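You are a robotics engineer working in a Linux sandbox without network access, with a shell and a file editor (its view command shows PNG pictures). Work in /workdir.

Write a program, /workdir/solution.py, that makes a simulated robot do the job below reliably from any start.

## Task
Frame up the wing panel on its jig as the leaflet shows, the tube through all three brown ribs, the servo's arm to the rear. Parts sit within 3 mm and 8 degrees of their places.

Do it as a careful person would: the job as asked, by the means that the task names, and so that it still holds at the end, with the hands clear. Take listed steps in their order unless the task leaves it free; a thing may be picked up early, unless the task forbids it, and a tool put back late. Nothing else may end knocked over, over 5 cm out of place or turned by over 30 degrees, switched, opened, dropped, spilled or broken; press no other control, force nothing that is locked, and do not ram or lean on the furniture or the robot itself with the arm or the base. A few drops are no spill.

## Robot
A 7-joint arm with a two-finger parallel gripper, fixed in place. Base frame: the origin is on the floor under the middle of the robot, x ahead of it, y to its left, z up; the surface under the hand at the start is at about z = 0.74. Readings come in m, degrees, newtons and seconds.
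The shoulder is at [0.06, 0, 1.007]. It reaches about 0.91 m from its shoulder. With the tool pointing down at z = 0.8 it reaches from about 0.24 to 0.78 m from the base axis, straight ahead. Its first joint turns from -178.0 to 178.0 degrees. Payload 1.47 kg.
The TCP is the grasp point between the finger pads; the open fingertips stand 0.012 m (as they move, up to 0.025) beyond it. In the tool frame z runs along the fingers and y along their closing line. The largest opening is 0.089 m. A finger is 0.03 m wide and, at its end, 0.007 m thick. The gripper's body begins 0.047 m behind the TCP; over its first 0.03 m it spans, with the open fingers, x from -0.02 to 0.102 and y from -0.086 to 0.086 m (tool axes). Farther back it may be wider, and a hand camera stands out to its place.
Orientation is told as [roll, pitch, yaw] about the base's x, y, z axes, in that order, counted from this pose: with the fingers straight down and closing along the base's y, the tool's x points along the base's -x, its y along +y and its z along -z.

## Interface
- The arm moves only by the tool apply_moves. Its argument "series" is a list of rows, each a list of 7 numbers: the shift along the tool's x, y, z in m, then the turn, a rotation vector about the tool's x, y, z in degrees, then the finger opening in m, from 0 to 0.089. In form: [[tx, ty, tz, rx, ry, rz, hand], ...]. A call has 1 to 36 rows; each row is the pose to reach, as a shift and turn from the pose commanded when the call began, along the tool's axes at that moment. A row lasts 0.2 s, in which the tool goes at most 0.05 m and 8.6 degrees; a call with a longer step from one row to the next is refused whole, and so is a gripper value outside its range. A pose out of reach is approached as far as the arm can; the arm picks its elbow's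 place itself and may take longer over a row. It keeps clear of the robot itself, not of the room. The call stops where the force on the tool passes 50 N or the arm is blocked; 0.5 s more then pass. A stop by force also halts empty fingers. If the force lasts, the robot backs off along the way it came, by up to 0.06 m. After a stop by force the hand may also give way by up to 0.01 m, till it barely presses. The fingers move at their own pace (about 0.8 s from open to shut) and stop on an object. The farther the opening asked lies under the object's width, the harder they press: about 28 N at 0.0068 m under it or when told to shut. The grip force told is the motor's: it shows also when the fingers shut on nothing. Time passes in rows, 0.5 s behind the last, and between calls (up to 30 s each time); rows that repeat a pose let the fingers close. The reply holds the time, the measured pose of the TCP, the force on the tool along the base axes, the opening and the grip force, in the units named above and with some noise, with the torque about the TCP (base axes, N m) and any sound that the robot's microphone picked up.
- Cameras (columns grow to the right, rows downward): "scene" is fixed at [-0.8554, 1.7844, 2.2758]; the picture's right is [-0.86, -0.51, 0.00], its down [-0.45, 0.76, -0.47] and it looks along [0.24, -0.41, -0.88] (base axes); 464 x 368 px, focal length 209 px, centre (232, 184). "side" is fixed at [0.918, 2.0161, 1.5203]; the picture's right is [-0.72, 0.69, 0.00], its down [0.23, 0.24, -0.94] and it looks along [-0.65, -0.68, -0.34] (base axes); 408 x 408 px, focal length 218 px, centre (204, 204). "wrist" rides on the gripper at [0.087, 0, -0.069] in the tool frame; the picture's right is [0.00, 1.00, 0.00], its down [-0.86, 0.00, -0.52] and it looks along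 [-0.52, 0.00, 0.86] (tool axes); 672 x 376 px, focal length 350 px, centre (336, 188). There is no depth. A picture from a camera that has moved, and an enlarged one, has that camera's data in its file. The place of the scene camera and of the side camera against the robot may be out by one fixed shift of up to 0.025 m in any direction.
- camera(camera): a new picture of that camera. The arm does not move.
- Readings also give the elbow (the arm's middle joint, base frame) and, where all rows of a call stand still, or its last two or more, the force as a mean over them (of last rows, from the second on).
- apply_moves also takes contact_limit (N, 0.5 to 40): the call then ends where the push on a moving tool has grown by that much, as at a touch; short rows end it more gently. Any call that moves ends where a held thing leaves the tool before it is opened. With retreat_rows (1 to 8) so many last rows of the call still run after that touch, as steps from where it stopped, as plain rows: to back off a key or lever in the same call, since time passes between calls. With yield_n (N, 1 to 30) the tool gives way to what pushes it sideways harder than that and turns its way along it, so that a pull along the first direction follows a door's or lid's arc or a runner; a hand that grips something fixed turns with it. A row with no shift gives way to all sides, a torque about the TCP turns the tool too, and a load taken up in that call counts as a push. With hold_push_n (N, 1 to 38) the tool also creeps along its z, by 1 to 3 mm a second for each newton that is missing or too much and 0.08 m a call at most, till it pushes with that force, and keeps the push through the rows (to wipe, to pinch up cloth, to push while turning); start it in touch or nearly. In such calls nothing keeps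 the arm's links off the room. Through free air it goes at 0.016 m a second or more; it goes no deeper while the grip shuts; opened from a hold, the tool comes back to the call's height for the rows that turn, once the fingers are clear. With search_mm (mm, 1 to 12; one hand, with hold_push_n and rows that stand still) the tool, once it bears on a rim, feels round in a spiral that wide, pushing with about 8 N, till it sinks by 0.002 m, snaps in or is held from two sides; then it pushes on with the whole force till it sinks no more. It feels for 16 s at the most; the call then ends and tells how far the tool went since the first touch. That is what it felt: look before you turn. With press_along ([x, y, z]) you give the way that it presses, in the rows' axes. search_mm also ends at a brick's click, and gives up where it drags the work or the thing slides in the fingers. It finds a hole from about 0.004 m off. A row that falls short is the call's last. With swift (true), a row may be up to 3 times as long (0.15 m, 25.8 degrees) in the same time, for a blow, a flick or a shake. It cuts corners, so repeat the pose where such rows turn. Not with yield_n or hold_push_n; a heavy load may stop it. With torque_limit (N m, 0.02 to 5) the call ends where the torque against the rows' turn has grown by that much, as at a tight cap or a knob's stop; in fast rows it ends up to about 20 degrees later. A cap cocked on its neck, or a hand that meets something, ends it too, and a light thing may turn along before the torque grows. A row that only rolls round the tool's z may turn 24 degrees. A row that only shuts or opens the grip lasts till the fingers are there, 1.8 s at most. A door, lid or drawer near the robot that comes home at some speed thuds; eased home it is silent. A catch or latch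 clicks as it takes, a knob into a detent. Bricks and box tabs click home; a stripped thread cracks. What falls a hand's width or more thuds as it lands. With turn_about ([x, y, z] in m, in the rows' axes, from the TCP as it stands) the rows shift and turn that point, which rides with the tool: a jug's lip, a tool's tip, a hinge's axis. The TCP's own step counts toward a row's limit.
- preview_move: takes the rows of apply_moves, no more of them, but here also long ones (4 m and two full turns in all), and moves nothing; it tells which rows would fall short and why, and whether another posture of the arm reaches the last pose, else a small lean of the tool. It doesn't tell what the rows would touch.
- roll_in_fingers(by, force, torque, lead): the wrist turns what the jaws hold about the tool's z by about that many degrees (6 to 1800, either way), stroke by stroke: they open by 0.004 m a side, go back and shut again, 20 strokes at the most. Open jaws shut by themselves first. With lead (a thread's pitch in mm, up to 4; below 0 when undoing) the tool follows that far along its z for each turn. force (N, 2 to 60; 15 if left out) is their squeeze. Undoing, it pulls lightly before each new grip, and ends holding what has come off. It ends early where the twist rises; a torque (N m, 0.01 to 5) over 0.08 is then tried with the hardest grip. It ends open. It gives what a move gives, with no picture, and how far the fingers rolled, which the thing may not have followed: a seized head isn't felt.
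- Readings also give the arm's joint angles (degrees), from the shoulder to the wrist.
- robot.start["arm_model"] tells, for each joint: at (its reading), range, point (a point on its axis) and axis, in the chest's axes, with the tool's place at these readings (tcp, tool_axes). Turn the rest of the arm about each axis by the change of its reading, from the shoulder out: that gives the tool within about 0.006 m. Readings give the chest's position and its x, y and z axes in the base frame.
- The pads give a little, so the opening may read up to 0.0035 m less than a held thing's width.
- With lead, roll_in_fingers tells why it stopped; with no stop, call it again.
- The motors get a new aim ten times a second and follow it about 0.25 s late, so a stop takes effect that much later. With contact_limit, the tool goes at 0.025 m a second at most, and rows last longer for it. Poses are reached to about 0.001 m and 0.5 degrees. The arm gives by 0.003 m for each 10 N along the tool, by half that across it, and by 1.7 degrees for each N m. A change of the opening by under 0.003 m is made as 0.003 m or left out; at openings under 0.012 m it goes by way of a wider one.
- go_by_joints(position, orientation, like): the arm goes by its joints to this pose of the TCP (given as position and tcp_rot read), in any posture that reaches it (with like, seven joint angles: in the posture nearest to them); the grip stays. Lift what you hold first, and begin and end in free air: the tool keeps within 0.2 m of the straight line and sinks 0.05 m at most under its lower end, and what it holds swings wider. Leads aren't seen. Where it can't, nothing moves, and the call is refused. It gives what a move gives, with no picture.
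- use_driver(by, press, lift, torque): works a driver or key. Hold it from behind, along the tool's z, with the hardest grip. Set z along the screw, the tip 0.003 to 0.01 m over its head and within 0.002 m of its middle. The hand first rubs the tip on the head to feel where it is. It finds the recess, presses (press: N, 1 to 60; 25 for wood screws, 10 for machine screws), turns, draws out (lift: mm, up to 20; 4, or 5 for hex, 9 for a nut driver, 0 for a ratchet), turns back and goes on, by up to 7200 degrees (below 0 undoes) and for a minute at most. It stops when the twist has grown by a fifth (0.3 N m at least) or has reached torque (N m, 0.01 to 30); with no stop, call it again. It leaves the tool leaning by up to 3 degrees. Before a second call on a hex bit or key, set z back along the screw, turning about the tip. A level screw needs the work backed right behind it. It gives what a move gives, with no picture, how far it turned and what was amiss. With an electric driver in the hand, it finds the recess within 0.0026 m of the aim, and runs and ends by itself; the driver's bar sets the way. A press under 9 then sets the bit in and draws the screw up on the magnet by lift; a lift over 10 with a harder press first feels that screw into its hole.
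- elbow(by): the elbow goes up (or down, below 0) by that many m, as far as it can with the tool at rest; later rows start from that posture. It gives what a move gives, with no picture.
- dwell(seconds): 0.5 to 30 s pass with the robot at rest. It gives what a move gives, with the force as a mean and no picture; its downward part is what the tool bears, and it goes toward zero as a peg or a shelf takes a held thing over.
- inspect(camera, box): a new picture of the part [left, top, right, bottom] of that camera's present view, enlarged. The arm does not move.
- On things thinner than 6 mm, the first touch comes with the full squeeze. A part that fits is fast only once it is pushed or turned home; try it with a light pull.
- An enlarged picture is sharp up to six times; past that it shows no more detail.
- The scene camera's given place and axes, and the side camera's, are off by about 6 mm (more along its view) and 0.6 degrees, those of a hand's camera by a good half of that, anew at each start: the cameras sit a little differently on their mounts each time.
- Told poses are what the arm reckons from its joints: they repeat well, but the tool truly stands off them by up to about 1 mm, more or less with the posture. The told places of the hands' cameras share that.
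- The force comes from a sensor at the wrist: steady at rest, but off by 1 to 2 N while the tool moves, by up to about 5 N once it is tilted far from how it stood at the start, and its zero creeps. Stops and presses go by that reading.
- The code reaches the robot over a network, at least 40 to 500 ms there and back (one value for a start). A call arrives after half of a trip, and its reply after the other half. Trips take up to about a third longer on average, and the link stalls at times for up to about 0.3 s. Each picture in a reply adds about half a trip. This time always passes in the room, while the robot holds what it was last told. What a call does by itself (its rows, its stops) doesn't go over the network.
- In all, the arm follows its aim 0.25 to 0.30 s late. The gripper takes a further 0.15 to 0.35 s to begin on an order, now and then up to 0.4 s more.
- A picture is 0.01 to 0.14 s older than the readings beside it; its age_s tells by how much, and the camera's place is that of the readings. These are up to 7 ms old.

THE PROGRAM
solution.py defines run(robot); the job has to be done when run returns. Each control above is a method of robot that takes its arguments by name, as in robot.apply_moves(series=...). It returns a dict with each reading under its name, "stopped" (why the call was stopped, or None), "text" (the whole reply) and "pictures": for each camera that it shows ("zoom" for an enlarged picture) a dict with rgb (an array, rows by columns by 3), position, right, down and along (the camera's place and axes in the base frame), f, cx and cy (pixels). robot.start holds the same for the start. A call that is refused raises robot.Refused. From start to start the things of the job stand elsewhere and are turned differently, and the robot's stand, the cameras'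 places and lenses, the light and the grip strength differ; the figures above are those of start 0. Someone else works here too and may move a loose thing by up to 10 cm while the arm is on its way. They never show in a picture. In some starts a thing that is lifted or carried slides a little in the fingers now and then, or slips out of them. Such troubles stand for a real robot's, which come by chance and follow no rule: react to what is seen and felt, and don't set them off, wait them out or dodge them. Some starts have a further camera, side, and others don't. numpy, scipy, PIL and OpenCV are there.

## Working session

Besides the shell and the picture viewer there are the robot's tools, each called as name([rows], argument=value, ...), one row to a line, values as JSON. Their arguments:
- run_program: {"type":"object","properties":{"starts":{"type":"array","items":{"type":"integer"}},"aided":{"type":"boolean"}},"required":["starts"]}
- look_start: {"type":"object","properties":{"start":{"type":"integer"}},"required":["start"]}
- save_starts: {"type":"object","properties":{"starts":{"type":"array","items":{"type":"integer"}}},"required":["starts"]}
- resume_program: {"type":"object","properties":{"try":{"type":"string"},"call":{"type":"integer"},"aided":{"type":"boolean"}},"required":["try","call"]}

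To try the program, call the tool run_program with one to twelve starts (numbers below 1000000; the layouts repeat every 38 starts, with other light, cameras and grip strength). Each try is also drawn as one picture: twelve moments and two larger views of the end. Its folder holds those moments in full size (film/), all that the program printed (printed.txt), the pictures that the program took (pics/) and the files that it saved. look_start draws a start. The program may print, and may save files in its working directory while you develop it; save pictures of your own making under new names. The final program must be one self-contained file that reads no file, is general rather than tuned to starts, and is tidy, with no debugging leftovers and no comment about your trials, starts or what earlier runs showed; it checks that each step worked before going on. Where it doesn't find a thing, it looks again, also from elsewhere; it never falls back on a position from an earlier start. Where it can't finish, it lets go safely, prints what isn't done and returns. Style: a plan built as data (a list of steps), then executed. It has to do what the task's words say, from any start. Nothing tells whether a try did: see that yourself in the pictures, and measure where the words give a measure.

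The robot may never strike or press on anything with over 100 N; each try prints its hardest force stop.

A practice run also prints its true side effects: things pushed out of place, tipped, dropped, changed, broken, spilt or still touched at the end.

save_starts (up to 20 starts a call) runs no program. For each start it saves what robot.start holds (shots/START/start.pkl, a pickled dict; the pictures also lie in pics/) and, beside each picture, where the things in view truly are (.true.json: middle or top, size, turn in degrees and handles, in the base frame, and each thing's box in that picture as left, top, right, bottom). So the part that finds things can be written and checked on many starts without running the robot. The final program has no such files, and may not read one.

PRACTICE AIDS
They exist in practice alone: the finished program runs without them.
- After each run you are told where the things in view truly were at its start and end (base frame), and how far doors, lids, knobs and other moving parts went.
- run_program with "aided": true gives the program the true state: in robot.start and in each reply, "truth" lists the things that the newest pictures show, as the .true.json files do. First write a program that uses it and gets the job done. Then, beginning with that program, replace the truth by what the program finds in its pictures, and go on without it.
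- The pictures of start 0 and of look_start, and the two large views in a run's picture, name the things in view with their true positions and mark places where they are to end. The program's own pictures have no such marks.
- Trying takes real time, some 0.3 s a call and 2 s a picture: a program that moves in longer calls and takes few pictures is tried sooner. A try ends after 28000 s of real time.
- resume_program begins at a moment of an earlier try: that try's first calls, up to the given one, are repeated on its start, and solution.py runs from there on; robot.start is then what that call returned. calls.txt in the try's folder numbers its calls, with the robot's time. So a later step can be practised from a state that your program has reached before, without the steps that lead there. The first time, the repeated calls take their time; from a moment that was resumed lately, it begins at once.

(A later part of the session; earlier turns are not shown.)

```bash
cd /workdir/dev; ls; wc -l src/*.py; cat build.sh; cat src/10_geom.py src/40_arm.py
```

```text
Tm.pkl
Ts.pkl
a1.py
a2.py
a3.py
a4.py
b1.py
b2.py
b3.py
base.py
build.sh
c1.py
c2.py
cal0.pkl
d1.py
d2.py
dbg.py
kin.py
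leaf.png
leaf_s.png
m1.png
m2.png
main.py
mont.py
obs.pkl
off.py
pfit.py
src
src_v1
t1.py
t2.py
t3.py
t4.py
t5.py
trace.py
vis0.py
   70 src/10_geom.py
  202 src/20_shapes.py
  277 src/30_vision.py
  132 src/40_arm.py
  447 src/50_job.py
 1128 total
#!/bin/bash
# build.sh [tail]
cd /workdir/dev; cat src/*.py > main.py
if [ -n "$1" ]; then cat main.py "$@" > ../solution.py; else cp main.py ../solution.py; fi
python3 -m py_compile ../solution.py && echo built
"""Frames up the wing panel on its jig.

Lengths are in mm, angles in degrees, poses are 4 x 4 matrices. The jig's frame has its origin
in the middle of the jig's top, x towards the trailing edge, y towards the root and z up.
"""
from dataclasses import dataclass
from itertools import product

import cv2
import numpy as np
from numpy.linalg import inv, norm
from scipy.spatial import ConvexHull
from scipy.spatial.transform import Rotation


class Trouble(Exception):
    """Something did not work out."""


# ---------------------------------------------------------------- poses

def frame(axes, origin):
    pose = np.eye(4)
    pose[:3, :3], pose[:3, 3] = axes, origin
    return pose


def at(x=0.0, y=0.0, z=0.0, yaw=0.0, pitch=0.0, roll=0.0):
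    return frame(Rotation.from_euler("xyz", [roll, pitch, yaw], degrees=True).as_matrix(), [x, y, z])


def twist(step):
    """The pose of a shift and a rotation vector."""
    return frame(Rotation.from_rotvec(step[3:6], degrees=True).as_matrix(), step[:3])


def gap(a, b):
    """The shift and rotation vector that lead from pose a to pose b, in a's axes."""
    step = inv(a) @ b
    return np.r_[step[:3, 3], Rotation.from_matrix(step[:3, :3]).as_rotvec(degrees=True)]


def apply(pose, points):
    return np.asarray(points, float) @ pose[:3, :3].T + pose[:3, 3]


def unit(vectors):
    return vectors / np.maximum(norm(vectors, axis=-1, keepdims=True), 1e-9)


def heading(pose):
    return np.degrees(np.arctan2(pose[1, 0], pose[0, 0]))


def roll_of(pose):
    return np.degrees(np.arctan2(pose[2, 1], pose[2, 2]))


def unrolled(pose, about=(0, 0, 0)):
    """This pose, turned round its x axis through a point of its own till its y axis is level."""
    return pose @ at(*about, roll=-roll_of(pose)) @ inv(at(*about))


def wrap(angle):
    return (angle + 180) % 360 - 180


DOWN = at(roll=180)  # the fingers point down, the camera is on the +x side


# ---------------------------------------------------------------- the arm and its camera

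OPEN, SHUT = 89.0, 0.0
WRIST = (0, 0, -247)  # in the tool's frame
SHOULDER_REACH = 628  # how far from the shoulder the wrist's bend may go with the elbow still bent


class Arm:
    """Moves of the tool, in the base frame. Each starts from the measured pose."""

    def __init__(self, robot):
        self.robot, self.opening, self.zero = robot, OPEN, np.zeros(6)
        self.read(robot.start)
        self.shoulder = (np.array(robot.start["arm_model"]["point"][1]) + robot.start["chest position"]) * 1000

    def read(self, reply):
        self.reply = reply
        roll, pitch, yaw = reply["tcp_rot"]
        self.pose = at(*np.array(reply["position"]) * 1000, yaw, pitch, roll) @ at(pitch=180)
        self.width = reply["grip_width"] * 1000
        self.load = np.r_[reply.get("mean force") or reply["contact_force"], reply["moment"]]

    def tare(self):
        self.zero = self.load

    def rows(self, steps, **options):
        """Runs steps (shift and rotation vector, in the tool's axes). Tells whether nothing stopped them."""
        series = [[*map(float, step[:3] / 1000), *map(float, step[3:]), self.opening / 1000] for step in steps]
        self.read(self.robot.apply_moves(series=series, **options))
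        if self.opening == SHUT and self.width < 1.2:
            raise Trouble("it is not between the fingers")
        return not self.reply["stopped"]

    def move(self, goal, pace=35.0, turn=7.0, rest=1, **options):
        """Goes straight to goal, by pace mm or turn degrees a row. Tells whether it got there."""
        while True:
            start, way = self.pose, gap(self.pose, goal)
            count = int(max(norm(way[:3]) / pace, norm(way[3:]) / turn)) + 1
            steps = [way * k / count for k in range(1, min(count, 32) + 1)]
            if not self.rows(steps + steps[-1:] * rest, **options):
                return False
            if norm(gap(start @ twist(steps[-1]), self.pose)[:3]) > 10:
                return False
            if count <= 32:
                return True

    def go(self, goal, **options):
        """A move through free air."""
        if not self.move(goal, **options):
            raise Trouble(f"the arm did not get through ({self.reply['stopped'] or 'out of reach'})")

    def rise(self, by, **options):
        self.go(at(z=by) @ self.pose, **options)

    def travel(self, goal, **options):
        """A longer move, with the wrist turning the way round that its last joint allows."""
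        now, then = self.reply["joint angles"][6], self.wrist_turn(goal)
        if abs(now - then) > 120:
            middle = at(*(self.pose[:3, 3] + goal[:3, 3]) / 2) @ DOWN
            self.go(middle @ at(yaw=(now + then) / 2 - self.wrist_turn(middle)), rest=0, **options)
        self.go(goal, **options)

    def nudge(self, shift):
        """Shifts the tool's aim a little, in the base's axes, and lets the force settle."""
        if not self.rows([np.r_[shift @ self.pose[:3, :3], 0, 0, 0]] * 3):
            raise Trouble(f"the arm was stopped ({self.reply['stopped']})")

    def grip(self, opening):
        self.opening = float(opening)
        self.rows(np.zeros((1, 6)))

    def wait(self):
        self.read(self.robot.dwell(seconds=0.5))

    def reaches(self, pose):
        """Whether the tool can take this pose without stretching the arm out."""
        arm = apply(pose, WRIST) - self.shoulder
        along = arm @ pose[:3, 2]
        return np.hypot(along, norm(arm - along * pose[:3, 2]) - 76) < SHOULDER_REACH

    def within_reach(self, pose):
        """This pose, with the wrist leaning towards the shoulder as far as it has to."""
        hinge = at(*pose[:3, 3], yaw=self.bearing(pose))
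        poses = [hinge @ at(pitch=-lean) @ inv(hinge) @ pose for lean in range(40)]
        return next(filter(self.reaches, poses), pose)

    def bearing(self, pose):
        x, y, _ = apply(pose, WRIST) - self.shoulder
        return np.degrees(np.arctan2(y, x))

    def wrist_turn(self, pose):
        """The last joint's angle at this pose, if the elbow stands upright."""
        return wrap(self.bearing(pose) - heading(pose))

    def swing(self, goal):
        """Goes to goal by the joints, into the posture with the elbow upright. High over the table only."""
        roll, pitch, yaw = Rotation.from_matrix((goal @ at(pitch=180))[:3, :3]).as_euler("xyz", degrees=True)
        like = [self.bearing(goal), 10, 0, 110, 0, 60, np.clip(self.wrist_turn(goal), -170, 170)]
        try:
            self.read(self.robot.go_by_joints(position=[float(v) for v in goal[:3, 3] / 1000],
                                              orientation=[float(roll), float(pitch), float(yaw)],
                                              like=[float(v) for v in like]))
        except self.robot.Refused as refusal:
            raise Trouble(f"the arm cannot get there ({refusal})")
        if self.reply["stopped"]:
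            raise Trouble(f"the arm was stopped ({self.reply['stopped']})")
        self.wait()


class Eye:
    """The hand camera, and how it really sits on the hand."""

    def __init__(self, arm):
        self.arm, self.balance, self.mounting = arm, np.ones(3), np.eye(4)
        self.seat = inv(arm.pose) @ View(arm.robot.start["pictures"]["wrist"], self.balance, self.mounting).told

    def view(self, picture):
        view = View(picture, self.balance, self.mounting)
        view.tool = view.told @ inv(self.seat)
        view.screens = [(fingers(self.arm.width), view.tool)]
        return view

    def look(self):
        return self.view(self.arm.robot.camera(camera="wrist")["pictures"]["wrist"])

    def stance(self, target, distance, yaw, pitch=0.0, above=8.0):
        """The tool's pose from which target shows that far away, that many degrees over the picture's middle."""
        tool = at(yaw=yaw, pitch=pitch) @ DOWN
        camera = tool @ self.seat @ self.mounting @ at(roll=above)
        return at(*(np.asarray(target) - apply(camera, (0, 0, distance)))) @ tool
```

```bash
cd /workdir/dev; cat src/50_job.py
```

```text
# ---------------------------------------------------------------- the job

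TABLE = 740         # about the height of the table in the base frame
FRONT = (-165, -10)  # the middle of the free strip of the mat, where the loose parts lie
TRIES = 5


@dataclass(eq=False)
class Part:
    name: str
    shape: Shape
    home: np.ndarray     # where the kit's racks hold it, in the jig's frame; None if it has no rack of its own
    place: np.ndarray    # where it belongs, in the jig's frame or in that of its base
    holds: list          # where on it the fingertips may meet, with y as their closing line; the best first
    width: float         # what the pads have between them
    way: list = ()       # the poses, relative to its place, by which it comes down to its guides
    feelers: list = ()   # the offsets at which it is offered to them
    base: "Part" = None

    @property
    def long(self):
        return self.shape.size[0] > 200

    @property
    def loose(self):
        return self.shape in (MOUNT, SERVO)


class Builder:
    def __init__(self, robot, parts):
        self.arm = Arm(robot)
        self.eye = Eye(self.arm)
        self.jig = None
        self.lying = {part: part.home for part in parts}  # where each part was last known, in the jig's frame
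        self.held = None                                  # the pose of the held part in the tool's frame

    # ---- getting to know the bench

    def find_jig(self):
        """Looks from the start, then from above each blue patch, then round the table."""
        view = self.eye.view(self.arm.robot.start["pictures"]["wrist"])
        lookouts = [apply(at(yaw=yaw), (520, 0, 0))[:2] for yaw in (0, -40, 40, -80, 80)]
        _, middle = spot_jig(view, TABLE - 2 * MAT)
        for _ in range(10):
            if middle is None and not lookouts:
                break
            x, y = lookouts.pop(0) if middle is None else middle
            self.arm.swing(self.eye.stance((x, y, TABLE), 400, np.degrees(np.arctan2(y, x)), -20))
            view = self.eye.look()
            pose, seen = spot_jig(view, TABLE - 2 * MAT)
            if pose is not None:
                self.jig = pose
                return
            middle = seen if seen is not None and norm(seen - (x, y)) > 30 else None
        raise Trouble("the jig is not to be seen")

    def calibrate(self):
        """Finds the camera's seat and colour cast and the jig's pose from views of the jig all round."""
        sights, seats = [], []
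        for y, distance, yaw, pitch in ((0, 270, 0, -25), (110, 190, 0, -10), (-110, 190, 0, -10), (0, 200, 0, -30),
                                        (0, 200, 0, 5), (0, 210, 90, -25), (0, 210, 90, 10), (0, 210, -90, 10),
                                        (0, 210, -90, -25)):
            self.arm.swing(self.eye.stance(apply(self.jig, (0, y, 0)), distance, heading(self.jig) + yaw, pitch))
            view = self.eye.look()
            seats.append(gap(self.eye.seat, inv(self.arm.pose) @ view.told))
            found = fit_jig([view], self.jig, rough=12)
            if found.share > 0.7:
                sights.append((view, inv(view.pose) @ found.pose))
                self.jig = found.pose
        if len(sights) < 6:
            raise Trouble("the jig's plan cannot be made out")

        def misses(step):
            jig = self.jig @ twist(step[6:])
            return np.concatenate([gap(jig, view.told @ twist(step) @ seen) * (1, 1, 1, 5, 5, 5)
                                   for view, seen in sights])

        step = np.zeros(12)
        for width in (20, 1):
            step = solve(misses, (5, 5, 5, 1, 1, 1) * 2, step, width)
        self.jig = self.jig @ twist(step[6:])
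        self.eye.mounting = twist(step)
        self.eye.seat = self.eye.seat @ twist(np.mean(seats, 0))
        view, seen = sights[0]
        spots = view.pixels([(x, y - 20, 0) for x in (-50, 10, 45, 70) for y in STATIONS[:-1]], view.pose @ seen)
        columns, rows = spots[view.inside(spots)].astype(int).T
        blue = np.median(view.rgb[rows, columns], 0) / JIG_BLUE
        self.eye.balance = blue.mean() / blue

    def sort_ribs(self):
        """Tells the brown ribs in the racks from the pale ones."""
        racks = [at(*rack, MAT) for rack in RIB_RACKS]
        points, _ = RIB.skin(200, np.random.default_rng(0))
        tints = [[] for _ in racks]
        for spots in ([(-100, 300), (30, 300)], [(-100, 230), (30, 230)], [(-100, 360), (30, 360)]):
            for view in self.overlook(spots):
                for tint, rack in zip(tints, racks):
                    seen = apply(self.jig @ rack, points)
                    columns, rows = np.int32(view.pixels(seen[view.clear(seen, [])]).round()).T
                    r, g, _ = view.rgb[rows, columns].T
                    tint += list((g / (r + 1))[view.shows("wood")[rows, columns]])
            paleness = np.array([np.median(tint) if len(tint) > 30 else np.nan for tint in tints])
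            ranked = np.sort(paleness)
            if np.isfinite(ranked[-1]) and ranked[3] - ranked[2] > 0.08:
                for tone, slots in (("brown", paleness <= ranked[2]), ("pale", paleness > ranked[2])):
                    ribs = [part for part in self.lying if part.name.startswith(tone)]
                    self.lying.update(zip(ribs, np.array(racks)[slots]))
                return
        raise Trouble("the racks do not show three brown ribs and six pale ones")

    # ---- getting about

    def others(self, part):
        """The (solid, pose) of all that is known to be on the bench besides this part."""
        return [(fixture, self.jig) for fixture in FIXTURES] + [
            (coat, self.jig @ pose) for other, pose in self.lying.items() if other is not part and pose is not None
            for coat in other.shape.coats]

    def headroom(self, part=None):
        """A height over the jig that is well clear of all but this part."""
        tops = [apply(pose, coat.corners)[:, 2].max() for other, pose in self.lying.items()
                if other is not part and pose is not None for coat in other.shape.coats]
        return max(20, *tops) + 16

    def aloft(self, tool, height):
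        """This pose of the tool, raised or lowered till the fingertips are that high over the jig."""
        tips = apply(inv(self.jig) @ tool, (0, 0, finger_length(self.arm.opening)))
        return at(z=height - tips[2]) @ tool

    def cruise(self, tool, height=None, **options):
        """Goes up, over and down to this pose of the tool, with the fingertips at least that high on the way."""
        height = height or max(48, self.headroom())
        if self.aloft(self.arm.pose, height)[2, 3] > self.arm.pose[2, 3] + 3:
            self.arm.go(self.aloft(self.arm.pose, height), pace=12, rest=0)
        if self.aloft(tool, height)[2, 3] > tool[2, 3] + 3:
            self.arm.travel(self.aloft(tool, height), **options)
            self.arm.go(tool, pace=12)
        else:
            self.arm.travel(tool, **options)

    def carry(self, part, pose):
        """Lifts the held part and carries it gently to over this pose."""
        height = self.headroom(part) + part.holds[0][2, 3]
        self.arm.rise(12, pace=4, rest=0)
        self.cruise(self.aloft(pose @ inv(self.held), height), height, pace=12, turn=4)

    # ---- finding parts

    def overlook(self, spots):
        """Wide pictures from over these spots."""
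        views = []
        for spot in spots:
            stance = self.eye.stance(apply(self.jig, (*spot, MAT)), 240, heading(self.jig), -12, above=10)
            self.cruise(self.arm.within_reach(stance), 90)
            views.append(self.eye.look())
        return views

    def survey(self, part, pose):
        """Close pictures of a part from either side."""
        spot = pose @ at(*part.shape.middle)
        yaw = heading(spot) if not part.loose else heading(self.jig)
        yaw += 180 * (abs(self.arm.wrist_turn(at(*spot[:3, 3], yaw) @ DOWN)) > 120)
        reach = {True: [(-220, -40), (-220, 40), (0, 40), (0, -40)], False: [(-10, -40), (-10, 40)]}[part.long]
        if part.shape is TUBE:
            reach = [(-60, -40), (-60, 40), (10, 40)]
        views = []
        for x, y in reach:
            tool = self.aloft(at(*spot[:3, 3], yaw) @ at(x, y) @ DOWN, max(48, self.headroom()))
            self.cruise(self.arm.within_reach(tool))
            views.append(self.eye.look())
        return views

    def measure(self, part, guesses):
        """Fits a part in close pictures, from the best of these guesses. Gives its pose, or None."""
        shape, others = part.shape, self.others(part)
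        self.lying[part] = inv(self.jig) @ guesses[0]
        views = self.survey(part, guesses[0])
        found = max((fit_shape(views, shape, guess, slack(shape, 2.5, 0.01 if shape is TUBE else 4), (4, 2, 1, 0.7),
                               others, at(*shape.middle)) for guess in guesses), key=lambda found: found.worth)
        if found.share < 0.55 or found.count < 30:
            return None
        self.lying[part] = inv(fit_jig(views, self.jig, [*others, (shape, found.pose)]).pose) @ found.pose
        return found.pose

    def search(self, part):
        """Looks for a part round where it was last known, then farther afield, then all over the mat."""
        shape, others, last = part.shape, self.others(part), self.lying[part]
        near = np.array(FRONT if last is None else last[:2, 3])
        flip = at(*shape.middle) @ at(yaw=180) @ at(*-shape.middle)
        views = []
        for spots in (near + [(-35, -80), (35, -80), (35, 80), (-35, 80)],
                      near + [(-90, 170), (-90, 0), (-90, -170), (90, -170), (90, 0), (90, 170)],
                      [(-140, -300), (50, -300), (50, -100), (-140, -100), (-140, 100), (50, 100), (50, 300), (-140, 300)]):
            views = self.overlook(np.clip(spots, (-220, -380), (90, 380)))
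            poses = [pose for pose in hunt(views, shape, self.jig, others)
                     if part.loose or pose[:3, 0] @ (self.jig @ last)[:3, 0] > 0]
            fits = [fit_shape(views, shape, pose, slack(shape, 4, 12), (4, 2, 1, 0.7), others, at(*shape.middle))
                    for pose in poses]
            best = max(fits, key=lambda found: found.worth, default=None)
            if best and best.share > 0.4:
                guess = unrolled(best.pose, shape.middle) if shape is TUBE else best.pose
                pose = self.measure(part, [guess, guess @ flip] if part.loose else [guess])
                if pose is not None:
                    return pose
        raise Trouble("it is not to be seen")

    def locate(self, part):
        pose = None if self.lying[part] is None else self.measure(part, [self.jig @ self.lying[part]])
        return self.search(part) if pose is None else pose

    def place_of(self, part):
        if part.base is None:
            return part.place
        base = self.lying[part.base]
        return at(*base[:2, 3], 0, heading(base)) @ part.place

    def error(self, part):
        """How far a part lies from its place, at its worst corner."""
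        corners = part.shape.corners
        return norm(apply(self.lying[part], corners) - apply(self.place_of(part), corners), axis=1).max()

    # ---- taking parts

    def clashes(self, part, tool, opening):
        """How many points of the open fingers would be inside something else."""
        points = np.array(list(product(np.linspace(-15, 15, 13), np.r_[-7.5:0.1:2.5] - opening / 2,
                                       finger_length(part.width) - np.r_[0:30:5])))
        points = np.vstack([points, points * (1, -1, 1)])
        return sum(other.contains(apply(inv(place) @ tool, points)).sum() for other, place in self.others(part))

    def hand(self, part, pose, hold, lean):
        """The tool's pose for this hold on a part, and the part's pose in the tool's frame."""
        spot = pose @ hold
        if abs(roll_of(spot)) < 6:
            spot = unrolled(spot)
        if part.loose and abs(spot[2, 0]) < 0.07:
            spot = at(*spot[:3, 3], heading(spot), 0, roll_of(spot))
        hand = at(z=15 * abs(np.sin(np.radians(lean))), pitch=-lean) @ DOWN @ at(z=-finger_length(part.width))
        return spot @ hand, inv(hold @ hand)

    def grasp(self, part, pose, then):
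        """The hold, lean and opening that suit a part at this pose, which is to go to the pose then."""
        options = []
        for (rank, hold), lift, room in product(enumerate(part.holds), (0, 3.5, 7), (11, 5)):
            hold = hold @ at(z=lift)
            leans = (lean for lean in range(30) if self.arm.reaches(at(z=60) @ self.hand(part, pose, hold, lean)[0]))
            lean = next(leans, 0)
            tool, held = self.hand(part, pose, hold, lean)
            turn = max(abs(self.arm.wrist_turn(tool)), abs(self.arm.wrist_turn(then @ inv(held))))
            cost = 5 * self.clashes(part, tool, part.width + room) + rank + 2 * lift - room / 2 + max(turn - 120, 0) / 5
            options.append((cost, hold, lean, part.width + room))
        return min(options, key=lambda option: option[0])[1:]

    def take(self, part, pose, hold, lean, opening):
        """Shuts the fingers on a part, after a last look from just over it."""
        arm, shape = self.arm, part.shape
        arm.opening = opening
        self.cruise(self.hand(part, pose, hold, lean)[0] @ at(z=-25))
        last = fit_shape([self.eye.look()], shape, pose, (0.05 if part.long else 1, 1, 0.05, 0.05, 0.05, 1),
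                         (2, 1, 0.7), self.others(part))
        if last.share < 0.4:
            raise Trouble("it is not where it was")
        tool, held = self.hand(part, last.pose, hold, lean)
        if arm.move(tool @ at(z=-6), pace=5, contact_limit=6):
            arm.move(tool, pace=2, contact_limit=6)
        x, _, z, _, pitch, _ = gap(arm.pose, tool)
        if z > 2.5:
            raise Trouble("the fingers met something on the way down")
        arm.grip(SHUT)
        arm.wait()
        if abs(arm.width - part.width) > 1.5:
            raise Trouble("the fingers did not get hold of it")
        self.held = at(x, 0, z, pitch=pitch) @ held

    # ---- putting parts in

    def sight(self, part):
        """Carries the held part to beside its place and sees both from there. Gives the place in the base frame."""
        aside = at(y=45 if part.shape is MOUNT else 15)
        self.carry(part, self.jig @ self.place_of(part) @ aside)
        self.arm.wait()
        self.arm.tare()
        view, others = self.eye.look(), self.others(part)
        spread = (0.5 if part.loose else 0.01, 0.7, 0.01, 0.01, 0.01, 0.5)
        found = fit_shape([view], part.shape, view.tool @ self.held, spread, (2, 1, 0.7), others, part.holds[0])
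        self.held = inv(view.tool) @ found.pose
        return fit_jig([view], self.jig, [*others, (part.shape, found.pose)]).pose @ self.place_of(part)

    def sink(self, part, pose):
        """Lowers the held part to pose, giving way sideways, till something bears it. Tells how high it stays."""
        arm, goal, span = self.arm, (pose @ inv(self.held))[:3, 3], pose[:2, 0]
        for _ in range(40):
            left, push = goal - arm.pose[:3, 3], arm.load - arm.zero
            if push[2] > 5 + 3 * (left[2] < -2) or left[2] > 3:
                break
            aside = 0.15 * push[:2] if norm(push[:3]) > 1 else 0.6 * left[:2]
            prop = span @ (-push[4], push[3])
            if part.long and abs(prop) > 0.15 and left[2] < -6.5:
                goal[:2] -= 0.8 * np.sign(prop) * span
                arm.nudge((*(0.15 * push[:2] - 0.8 * np.sign(prop) * span), -0.7))
            else:
                arm.nudge((*aside, -2 if push[2] < 3 else -1.2))
        arm.nudge(push[:3] * (0.15, 0.15, 0.5))
        return -left[2]

    def lower(self, part):
        """Sets the held part down into its guides, feeling about for them where it rests on their rim."""
        arm, place = self.arm, self.sight(part)
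        arm.go(at(z=(arm.pose @ self.held)[2, 3] - place[2, 3]) @ place @ inv(self.held), pace=8, rest=0)
        for tries, offset in enumerate(part.feelers):
            aim = place @ at(*offset)
            if tries:
                arm.rise(2)
            if all(arm.move(aim @ stop @ inv(self.held), pace=4, turn=4, rest=2, contact_limit=5) for stop in part.way):
                arm.tare()
            if self.sink(part, aim) < 2.5 - min(part.holds[0][2, 3], 0):
                return
        if part.loose:
            raise Trouble("it does not go into its place")

    def thread(self, part):
        """Pushes the held tube through the root ribs, feeling about for a hole where its tip meets a rib."""
        arm, outside = self.arm, at(-104)
        depth, *aside = apply(inv(part.place) @ self.lying[part], (75, 0, 0)) - (75, 0, 0)
        if norm(aside) < 4 and depth > -100:
            place = arm.pose @ self.held @ inv(self.lying[part]) @ part.place
        else:
            place = self.sight(part)
            start = place @ outside @ inv(self.held)
            arm.go(at(z=arm.pose[2, 3] - start[2, 3]) @ start, pace=12, rest=0)
            if not arm.move(place @ outside @ at(-6) @ inv(self.held), pace=5, contact_limit=5):
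                raise Trouble("it met something on the way down")
            arm.go(start, pace=2)
        for offset in part.feelers:
            line = place @ at(0, *offset)
            depth = (inv(line) @ arm.pose @ self.held)[0, 3]
            for back in (2, 1):
                arm.go(line @ at(depth - back) @ inv(self.held), pace=2, rest=0)
            if arm.move(line @ inv(self.held), pace=2, contact_limit=5):
                return
        arm.go(place @ outside @ at(-4) @ inv(self.held), pace=4)
        raise Trouble("it does not go through the ribs")

    def set_down(self, part, pose):
        """Puts the held part down where it needs no guiding."""
        self.carry(part, self.jig @ pose)
        self.arm.wait()
        self.arm.tare()
        self.arm.move(at(z=3) @ self.jig @ pose @ inv(self.held), pace=4, rest=2, contact_limit=4)
        self.sink(part, self.jig @ pose)

    def let_go(self, part):
        """Opens the fingers and lifts them away. The part counts as lying where they left it."""
        arm = self.arm
        if self.held is not None:
            self.lying[part] = inv(self.jig) @ arm.pose @ self.held
            self.held = None
        if arm.opening == SHUT:
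            arm.grip(max(arm.width + 7, 12))
        arm.go(arm.pose @ at(z=-25), pace=6, rest=0)

    def recover(self, part):
        """Frees the hand after a mishap: what it still holds goes back to where it came from."""
        if self.held is not None and self.arm.width > 1.2:
            try:
                self.set_down(part, self.lying[part] if part.home is None else part.home)
            except Trouble as trouble:
                print(f"{part.name}: {trouble}")
        self.let_go(part)

    def install(self, part, put):
        """Puts a part in its place and looks at it there, again and again till it sits."""
        for tries in range(TRIES + 1):
            pose = self.locate(part)
            if self.error(part) < (2.2 if tries < TRIES else 3):
                return
            if tries == TRIES:
                raise Trouble("it does not sit in its place")
            try:
                if abs(roll_of(pose)) > 40:
                    raise Trouble("it has fallen over")
                self.take(part, pose, *self.grasp(part, pose, self.jig @ self.place_of(part)))
                put(self, part)
                self.let_go(part)
            except Trouble as trouble:
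                print(f"{part.name}: {trouble}")
                self.recover(part)

    def withdraw(self):
        self.cruise(self.aloft(self.jig @ at(-120) @ DOWN, 160), 90)
        self.arm.grip(OPEN)


def make_plan():
    """The steps in the leaflet's order: a name, a method of the Builder, and its arguments."""
    def cross(*steps):
        return [(0, 0), *[offset for step in steps for offset in circle(0, 0, step, 4)], (0, 0)]

    def strip(name, shape, y, z, place, tips, width, entry):
        holds = [at(x, 0, tips) for x in (-20, 20, -60, 60, -100, 100)]
        way = [at(z=entry + 3), at(z=entry + 1)]
        return Part(name, shape, at(-20, y, z), place, holds, width, way, cross(0.8, 1.6)), Builder.lower

    def rib(tone, station):
        holds = [at(x, 0, 8) for x in (3, -8, 14)]
        return Part(f"{tone} rib at {station} mm", RIB, None, at(-4, station), holds, 3, [at(z=19), at(z=17)],
                    cross(0.8)), Builder.lower

    tube = Part("tube", TUBE, at(-150, 110, -4, -90), at(-14, 140, 7.5, -90), [at(-62)], 8,
                feelers=[(0, 0), *circle(0, 0, 0.8, 6), *circle(0, 0, 1.6, 10)])
    mount = Part("servo mount", MOUNT, None, at(-1, -60), [at(24.4, 0, 14, yaw) for yaw in (90, -90)], 5.6,
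                 [at(0, -0.75, 36, roll=-30), at(0, -0.75, 17, roll=-30), at(z=11, roll=-10), at(z=5)],
                 [(0, 0), (0, 1.2), (0, -1.2), (1.2, 0), (-1.2, 0)])
    servo = Part("servo", SERVO, None, at(-0.5, 0, 3), [at(0, 0, 13, yaw) for yaw in (0, 180)], 12,
                 [at(z=13), at(z=11)], [*cross(0.8), *circle(0, 0, 1.4, 8)], base=mount)
    parts = [
        strip("tall spar", TALL_SPAR, -226, MAT, at(-36, 0, 0, -90), 3, 3, 11),
        strip("low spar", LOW_SPAR, -260, MAT, at(34, 0, 0, -90), 3, 3, 11),
        *[rib("pale", station) for station in STATIONS[:2:-1]],
        *[rib("brown", station) for station in STATIONS[2::-1]],
        (tube, Builder.thread),
        (mount, Builder.lower),
        (servo, Builder.lower),
        strip("trailing edge", TRAILING_EDGE, -374, -2, at(71.6, 0, 0, -90), -2.7, 26, 12),
        strip("leading edge", LEADING_EDGE, -328, -2, at(-72.1, 0, 0, -90), 1, 11, 16),
        strip("top spar", TOP_SPAR, -294, -2, at(-36, 0, 19, -90), -1, 8, 7),
    ]
    return [("find the jig", Builder.find_jig, ()),
            ("measure the jig", Builder.calibrate, ()),
            ("sort the ribs", Builder.sort_ribs, ()),
            *[(f"put in the {part.name}", Builder.install, (part, put)) for part, put in parts],
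            ("clear the hand", Builder.withdraw, ())]


def run(robot):
    plan = make_plan()
    builder = Builder(robot, [arguments[0] for _, _, arguments in plan if arguments])
    for done, (name, action, arguments) in enumerate(plan):
        try:
            action(builder, *arguments)
        except (Trouble, robot.Refused) as trouble:
            print(f"Could not {name}: {trouble}.")
            print("Not done:", "; ".join(step[0] for step in plan[done:]))
            return
    print("The wing panel is framed up.")
```

```bash
cd /workdir/dev; cat src/20_shapes.py; cat dbg.py trace.py
```

```text
# ---------------------------------------------------------------- shapes

def box(xs, ys, zs):
    return np.array([(x, y, z) for x in xs for y in ys for z in zs], float)


def plate(outline, half=1.5):
    """An x-z outline, thickened along y."""
    return np.array([(x, y, z) for x, z in outline for y in (-half, half)], float)


def bar(section, half=172):
    """A y-z section, drawn out along x."""
    return np.array([(x, y, z) for y, z in section for x in (-half, half)], float)


def circle(a, b, radius, corners=24):
    turns = np.linspace(0, 2 * np.pi, corners, endpoint=False)
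    return np.c_[a + radius * np.cos(turns), b + radius * np.sin(turns)]


def post(outline, low, high):
    """An x-y outline, drawn out along z."""
    return np.array([(x, y, z) for x, y in outline for z in (low, high)], float)


def dots(a, b, step):
    """Points spread along the segment from a to b, and its direction at each."""
    a, b = np.asarray(a, float), np.asarray(b, float)
    length = norm(b - a)
    count = max(int(length / step), 3 if length > 2.5 else 1)
    return a + np.outer((np.arange(count) + 0.5) / count, b - a), np.tile(unit(b - a), (count, 1))


class Solid:
    """A union of convex pieces that rays can be cast against."""

    def __init__(self, paint, pieces):
        faces = [np.unique(ConvexHull(piece).equations.round(5), axis=0) for piece in pieces]
        most = max(map(len, faces))
        self.faces = np.array([np.resize(planes, (most, 4)) for planes in faces])
        self.paint, self.pieces, self.hull = paint, pieces, self

    def hit(self, eye, points, swell=0.0):
        """Where the ray from eye through each point first enters: 1 at the point, inf for a miss."""
        slope = self.faces[..., :3] @ (points - eye).T
        height = (self.faces[..., :3] @ eye + self.faces[..., 3] - swell)[..., None]
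        crossing = -height / np.where(abs(slope) < 1e-9, 1e-9, slope)
        enter = np.where(slope <= -1e-9, crossing, 0).max(1)
        leave = np.where(slope > -1e-9, crossing, np.inf).min(1)
        return np.where(enter < leave, enter, np.inf).min(0)

    def contains(self, points):
        return (self.faces[..., :3] @ points.T + self.faces[..., 3:] < 0).all(1).any(0)


class Shape(Solid):
    """A part's solid with points along its edges, and trims in other paints. Its origin is under its middle."""

    def __init__(self, paint, pieces, trims=()):
        super().__init__(paint, pieces)
        self.coats, self.corners = [self, *trims], np.vstack(pieces)
        self.hull, self.size = Solid(paint, [self.corners]), np.ptp(self.corners, axis=0)
        self.middle = self.corners.min(0) + self.size / 2
        rows = []
        for piece in pieces:
            hull = ConvexHull(piece)
            for i, neighbours in enumerate(hull.neighbors):
                for k, j in enumerate(neighbours):
                    one, two = hull.equations[i, :3], hull.equations[j, :3]
                    if i < j and one @ two < 0.9999:
                        points, along = dots(*piece[np.delete(hull.simplices[i], k)], 2.5)
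                        rows.append(np.c_[points, along, np.tile(np.r_[one, two], (len(points), 1))])
        self.edges = np.vstack(rows).reshape(-1, 4, 3)

    def skin(self, count, dice):
        """Random points on the hull, with their normals."""
        hull = ConvexHull(self.corners)
        triangles = self.corners[hull.simplices]
        areas = norm(np.cross(triangles[:, 1] - triangles[:, 0], triangles[:, 2] - triangles[:, 0]), axis=1)
        picks = np.searchsorted(np.cumsum(areas) / areas.sum(), (np.arange(count) + 0.5) / count)
        return np.einsum("nk,nki->ni", dice.dirichlet((1, 1, 1), count), triangles[picks]), hull.equations[picks, :3]

    def outline(self, eye):
        """Points of the silhouette seen from eye, with their edge's and their outward direction."""
        points, along, one, two = self.edges.transpose(1, 0, 2)
        sight = eye - points
        rim = (one * sight).sum(1) * (two * sight).sum(1) < 0
        points, along, normal = points[rim], along[rim], (one + two)[rim]
        out = unit(np.cross(along, sight[rim]))
        out *= np.sign((out * normal).sum(1))[:, None]
        free = np.isinf(self.hit(eye, points + 0.15 * out)) & np.isinf(self.hit(eye, points + 0.8 * out))
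        return points[free], along[free], out[free]

    def creases(self, eye):
        """Points of the sharp edges between two faces that are both seen from eye."""
        points, along, one, two = self.edges.transpose(1, 0, 2)
        sight = unit(eye - points)
        sharp = (np.minimum((one * sight).sum(1), (two * sight).sum(1)) > 0.15) & ((one * two).sum(1) < 0.5)
        for face, other in ((one, two), (two, one)):
            sharp[sharp] = self.hit(eye, (points + 0.1 * face - 0.5 * other)[sharp]) > 1
        return points[sharp], along[sharp], (one - two)[sharp]


def rib_shape():
    return Shape("wood", [plate(outline) for outline in (
        [(-62, 0), (-62, 14), (-54, 20), (-44, 23.5), (-37, 24.4), (-36.2, 23.4), (-36.2, 0)],
        [(-36.2, 0), (-36.2, 19), (-33.75, 19), (-33.75, 0)],
        [(-33.75, 8.2), (-33.75, 19), (-30.25, 19), (-30.25, 8.2)],
        [(-30.25, 0), (-30.25, 19), (-27.8, 19), (-27.8, 0)],
        [(-27.8, 0), (-27.8, 24), (-27, 25), (-16, 24.8), (4, 22.5), (24, 19), (36.25, 15.7), (36.25, 0)],
        [(36.25, 6.2), (36.25, 15.7), (39.75, 14.8), (39.75, 6.2)],
        [(39.75, 0), (39.75, 14.8), (62, 9), (62, 0)])])


def spar_shape(height):
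    """A comb: a rail with teeth between the slots for the ribs."""
    stops = np.r_[-173.75, STATIONS, 173.75]
    teeth = [(a + 1.75, b - 1.75) for a, b in zip(stops, stops[1:])]
    return Shape("wood", [box((-172, 172), (-1.5, 1.5), (0, height / 2))] + [
        plate([(a, height / 2), (a, height - 1), (a + (a > -172), height),
               (b - (b < 172), height), (b, height - 1), (b, height / 2)]) for a, b in teeth])


STATIONS = np.arange(160, -161, -40)  # the ribs' places along the span, from the root on
MAT, TABLE_TOP = -12, -21             # the heights of the mat that the kit stands on, and of the table

RIB, TALL_SPAR, LOW_SPAR = rib_shape(), spar_shape(16), spar_shape(12)
TOP_SPAR = Shape("black", [box((-172, 172), (-4, 4), (0, 6))])
LEADING_EDGE = Shape("wood", [bar([(5.5, 0), (5.5, 14), (0, 12.2), (-4, 8.6), (-5.5, 5), (-5.3, 1.5), (-4, 0)])])
TRAILING_EDGE = Shape("wood", [bar([(-13, 0), (-13, 9), (13, 2.5), (13, 0)])])
TUBE = Shape("black", [bar(circle(0, 4, 4), 75)])
MOUNT = Shape("yellow", [box((-31.3, 31.3), (-17.5, 17.5), (0, 3)), box((21.6, 27.2), (-5.8, 5.8), (3, 20))]
              + [box((-17.2, 16.2), (6.6 * side, 10.5 * side), (3, 12)) for side in (-1, 1)]
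              + [box(xs, (-6.6, 6.6), (3, 12)) for xs in ((-17.2, -12.7), (11.7, 16.2))])
SERVO = Shape("black", [box((-11.4, 11.4), (-5.8, 5.8), (0, 23.5)), box((-15.9, 15.9), (-5.7, 5.7), (10.5, 12)),
                        post(circle(6, 0, 5.3, 12), 23.5, 27.7)],
              [Shape("white", [post([(x, y * side) for x, y in ((2.2, 1.7), (3.7, 3), (21, 2.1), (22.2, 1))
                                     for side in (-1, 1)], 28.1, 30)]),
               *[Shape("orange", [box((-9.1, 9.1), (5.9 * side, 6.1 * side), (12.3, 20.7))]) for side in (-1, 1)]])


def jig_lines():
    """The thin white lines of the plan on the jig."""
    lines = [((x, -170), (x, 170)) for x in (-76.9, 83.9)]
    lines += [((x, y - 35), (x, y - 5)) for x in (-66.15, -37.9, -34.2, 32.05, 36.05, 58.05) for y in STATIONS[:-1]]
    lines += [((a, y + side), (b, y + side)) for y in STATIONS[3:] for side in (-1.87, 1.87)
              for a, b in ((-63, -41), (-31, 29), (39, 55))]
    lines += [((a, y), (b, y)) for y in (-171.7, 172) for a, b in ((-75, -68), (60, 82))]
    return [np.vstack(rows) for rows in zip(*[dots((*a, 0), (*b, 0), 4) for a, b in lines])]


def jig_borders():
    """The borders of the jig's blue: points, their directions, and the way out of the blue."""
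    borders = [((-88, 190), (100, 190)), ((100, 190), (100, -190)), ((100, -190), (-100, -190)),
               ((-100, -190), (-100, 118)), ((-90, 122), (-90, 188)),
               ((-31, -76.2), (29.4, -76.2)), ((29.4, -76.2), (29.4, -43.8)),
               ((29.4, -43.8), (-31, -43.8)), ((-31, -43.8), (-31, -76.2))]
    borders += [((-60 * side - 4, y + 2.2 * side), (60 * side - 4, y + 2.2 * side))[::-1]
                for y in STATIONS[:3] for side in (-1, 1)]
    points, along = [np.vstack(rows) for rows in zip(*[dots((*a, 0), (*b, 0), 4) for a, b in borders])]
    return points, along, np.cross([0, 0, 1], along)


def blocks(spots, length, width, zs):
    return [box((x - length / 2, x + length / 2), (y - width / 2, y + width / 2), zs) for x, y in spots]


RIB_RACKS = [(-109, 227), (56, 264), (-109, 264), (56, 301), (-109, 301), (56, 338), (-109, 338), (56, 375),
             (-109, 375)]
JIG_LINES, JIG_BORDERS = jig_lines(), jig_borders()
JIG_FITTINGS = Solid("wood", [
    *blocks(product((-36, 34), (-171.5, 171.5)), 18, 15, (0, 10)),
    *blocks([*product((-80.5, 87.5), (-145, -60, 60, 145)), *product((-71.5, 67.5), (-175.5, 175.5))], 6, 6, (0, 9))])
FIXTURES = [  # all that the kit has besides its parts, in the jig's frame
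    JIG_FITTINGS,
    Solid("blue", blocks([(0, 0)], 200, 380, (MAT, 0))),
    Solid("green", blocks([(-22, 0)], 356, 800, (TABLE_TOP, MAT))),
    Solid("yellow", blocks([(-1, -60)], 60.5, 32.5, (-0.1, 0))),
    Solid("wood", [*blocks([(-1, -60)], 60.5, 32.5, (-0.1, 0)), *blocks([(-95, 155)], 10, 70, (-0.1, 0)),
                   *blocks(product([-4], STATIONS[:3]), 124, 4.4, (-0.1, 0))]),
    Solid("wood", [*blocks([(x + block, y + side) for x, y in RIB_RACKS for block in (-49, 21) for side in (-4.5, 4.5)],
                           11, 5, (MAT, -2)),
                   *blocks(product((-120, 80), (-264.5, -255.5, -230.5, -221.5)), 11, 5, (MAT, -2)),
                   *blocks(product((-129, 88), [-336]), 8, 112, (MAT, -2)),
                   *blocks(product((-157.5, -142.5), (70, 150)), 7, 8, (MAT, 2)),
                   *blocks(product((-105.5, 105.5), (-155, 155)), 10, 30, (MAT, -2)),
                   *blocks(product([-14], (-195.5, 195.5)), 30, 10, (MAT, -2))])]


def finger_length(opening):
    """How far the fingertips stand beyond the TCP."""
    return np.interp(opening, (0, 12, 26, 40, 60, 89), (23.7, 24.65, 24.8, 23.7, 20.65, 11.8))


def fingers(opening):
    """What the fingers hide, in the tool's frame."""
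    tip, inner = finger_length(opening), opening / 2
    return Solid(None, [box(xs, (side * inner, side * (inner + thick)), (-60, tip - back)) for side in (-1, 1)
                        for xs, thick, back in (((-15, 15), 7.5, 0), ((-15, 15), 15, 12), ((-20, 20), 45, 26))])




import pickle,time
np.set_printoptions(precision=2,suppress=True,linewidth=190)
def sh(T): return gap(np.eye(4),T)
def overlay(name,view,found=None,shapes=()):
    im=np.clip(view.rgb,0,255).astype(np.uint8)[...,::-1].copy();k=2
    im=cv2.resize(im,None,fx=k,fy=k,interpolation=cv2.INTER_CUBIC)
    def dot(p,c):
        for x,y in p:
            if abs(x)<5000 and abs(y)<5000: cv2.circle(im,(int(round((x+.5)*k-.5)),int(round((y+.5)*k-.5))),1,c,-1)
    for shape,pose in shapes:
        pts=shape.outline(apply(inv(pose),view.pose[:3,3]))[0]
        dot(view.pixels(pts,pose),(255,0,255))
    if found:
        for m in found.matches:
            if m.view is view:
                ok=abs(m.misses(found.pose))<.45
                dot(m.spots[ok],(0,255,0));dot(m.spots[~ok],(0,0,255))
    cv2.imwrite(name+'.jpg',im,[1,88])
def truth(reply,name,near):
    best=None
    for t in (reply.get('truth') or []) if not isinstance(reply.get('truth'),dict) else reply['truth'].get('things',[]):
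        if name in t['name']:
            d=norm(np.array(t['centre'])*1000-near)
            if best is None or d<best[0]: best=(d,t)


import sys,traceback
LAST={}
def jp(T):
    T=inv(LAST['b'].jig)@T;return np.r_[T[:3,3],Rotation.from_matrix(T[:3,:3]).as_euler('xyz',degrees=True)]
def instrument(robot,save=False):
    def wrapc(f):
        def g(**k):
            r=f(**k);LAST['r']=r;LAST['n']=LAST.get('n',0)+1;return r
        return g
    robot.camera=wrapc(robot.camera)
    G=globals()
    fs=G['fit_shape'];fj=G['fit_jig']
    def caller():
        f=sys._getframe(2)
        while f.f_code.co_name.startswith('<'): f=f.f_back
        return f.f_code.co_name
    def fit_shape(views,shape,guess,*a,**k):
        f=fs(views,shape,guess,*a,**k);who=caller()
        if who=='search':
            if f.share>.4: print(f'   fit[{who}] {f.share:.2f} {f.count}',jp(f.pose))
        else:
            print(f'   fit[{who}] n{LAST["n"]} {f.share:.2f} {f.count}',gap(guess,f.pose),tr(shape,f.pose))
            if save or f.share<.62:
                for i,v in enumerate(views): overlay(f"v{LAST['n']:03d}_{who}_{i}",v,f,[(shape,f.pose)])
        return f
    def fit_jig(views,guess,*a,**k):
        f=fj(views,guess,*a,**k);who=caller()
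        if who=='sight': print(f'   jig[{who}] {f.share:.2f} {f.count}',gap(guess,f.pose))
        return f
    G['fit_shape']=fit_shape;G['fit_jig']=fit_jig
    rows=Arm.rows
    def rows2(self,steps,**o):
        ok=False
        try:
            ok=rows(self,steps,**o)
            return ok
        finally:
            if (not ok or sys._getframe(1).f_code.co_name=='nudge' or o) and LAST['b'].jig is not None:
                B=LAST['b'];T=self.pose@at(z=finger_length(self.width)) if B.held is None else self.pose@B.held
                print('   ','tips' if B.held is None else 'part','c' if o else ' ',jp(T)[:3],'F',self.load-self.zero,'w %.1f'%self.width,(self.reply['stopped'] or '')[:60])
    Arm.rows=rows2
    def spy(name,after):
        f=getattr(Builder,name)
        def g(self,*a,**k):
            r=f(self,*a,**k);after(self,r,*a);return r
        setattr(Builder,name,g)
    init=Builder.__init__
    def init2(self,*a):
        LAST['b']=self;init(self,*a)
    Builder.__init__=init2
    spy('calibrate',lambda b,r:print('JIG',sh(b.jig),sh(b.eye.mounting),b.eye.balance))
    spy('sort_ribs',lambda b,r:print('BROWN',[b.lying[p][:2,3] for p in b.lying if 'brown' in p.name]))
    spy('locate',lambda b,r,p:print('   AT %s t %.0f err %.1f'%(p.name,b.arm.reply['time'],b.error(p)),jp(b.jig@b.lying[p]),gap(b.place_of(p),b.lying[p]) if b.error(p)<8 else ''))
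    spy('grasp',lambda b,r,*a:print('   GRASP',r[0][:3,3],'yaw %.0f'%heading(r[0]),r[1:]))
    spy('sink',lambda b,r,*a:print('   SINK %.1f'%r))
    spy('install',lambda b,r,p,_:print('DONE',p.name,'t %.0f'%b.arm.reply['time'],'real %.0f'%(time.time()-LAST['t0'])))
    LAST['t0']=time.time()
def tr(shape,pose):
    nm={id(RIB):'rib',id(TALL_SPAR):'tall',id(LOW_SPAR):'low',id(TOP_SPAR):'top spar',id(LEADING_EDGE):'leading',id(TRAILING_EDGE):'trailing',id(TUBE):'tube',id(MOUNT):'mount',id(SERVO):'wing servo'}[id(shape)]
    c=np.vstack([x.corners for x in shape.coats]);mid=apply(pose,(c.min(0)+c.max(0))/2)
    t=truth(LAST['r'],nm,mid)
    return '' if not t else f"T-m {(np.array(t['centre'])*1000-mid).round(1)} yaw {t['yaw']} tilt {t['tilt']}"
class Tee:
    def __init__(s): s.f=open('log.txt','w',buffering=1);s.line=''
    def write(s,t):
        s.f.write(t);s.line+=t
        if s.line.endswith('\n'):
            if not s.line.startswith((' ','DONE','JIG','BROWN')): sys.__stdout__.write(s.line)
            s.line=''
    def flush(s): pass
run0=run
def run(robot):
    sys.stdout=Tee();instrument(robot)
    try: (globals().get('test') or run0)(robot)
    except Exception: print(traceback.format_exc())
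    sys.stdout=sys.__stdout__
```

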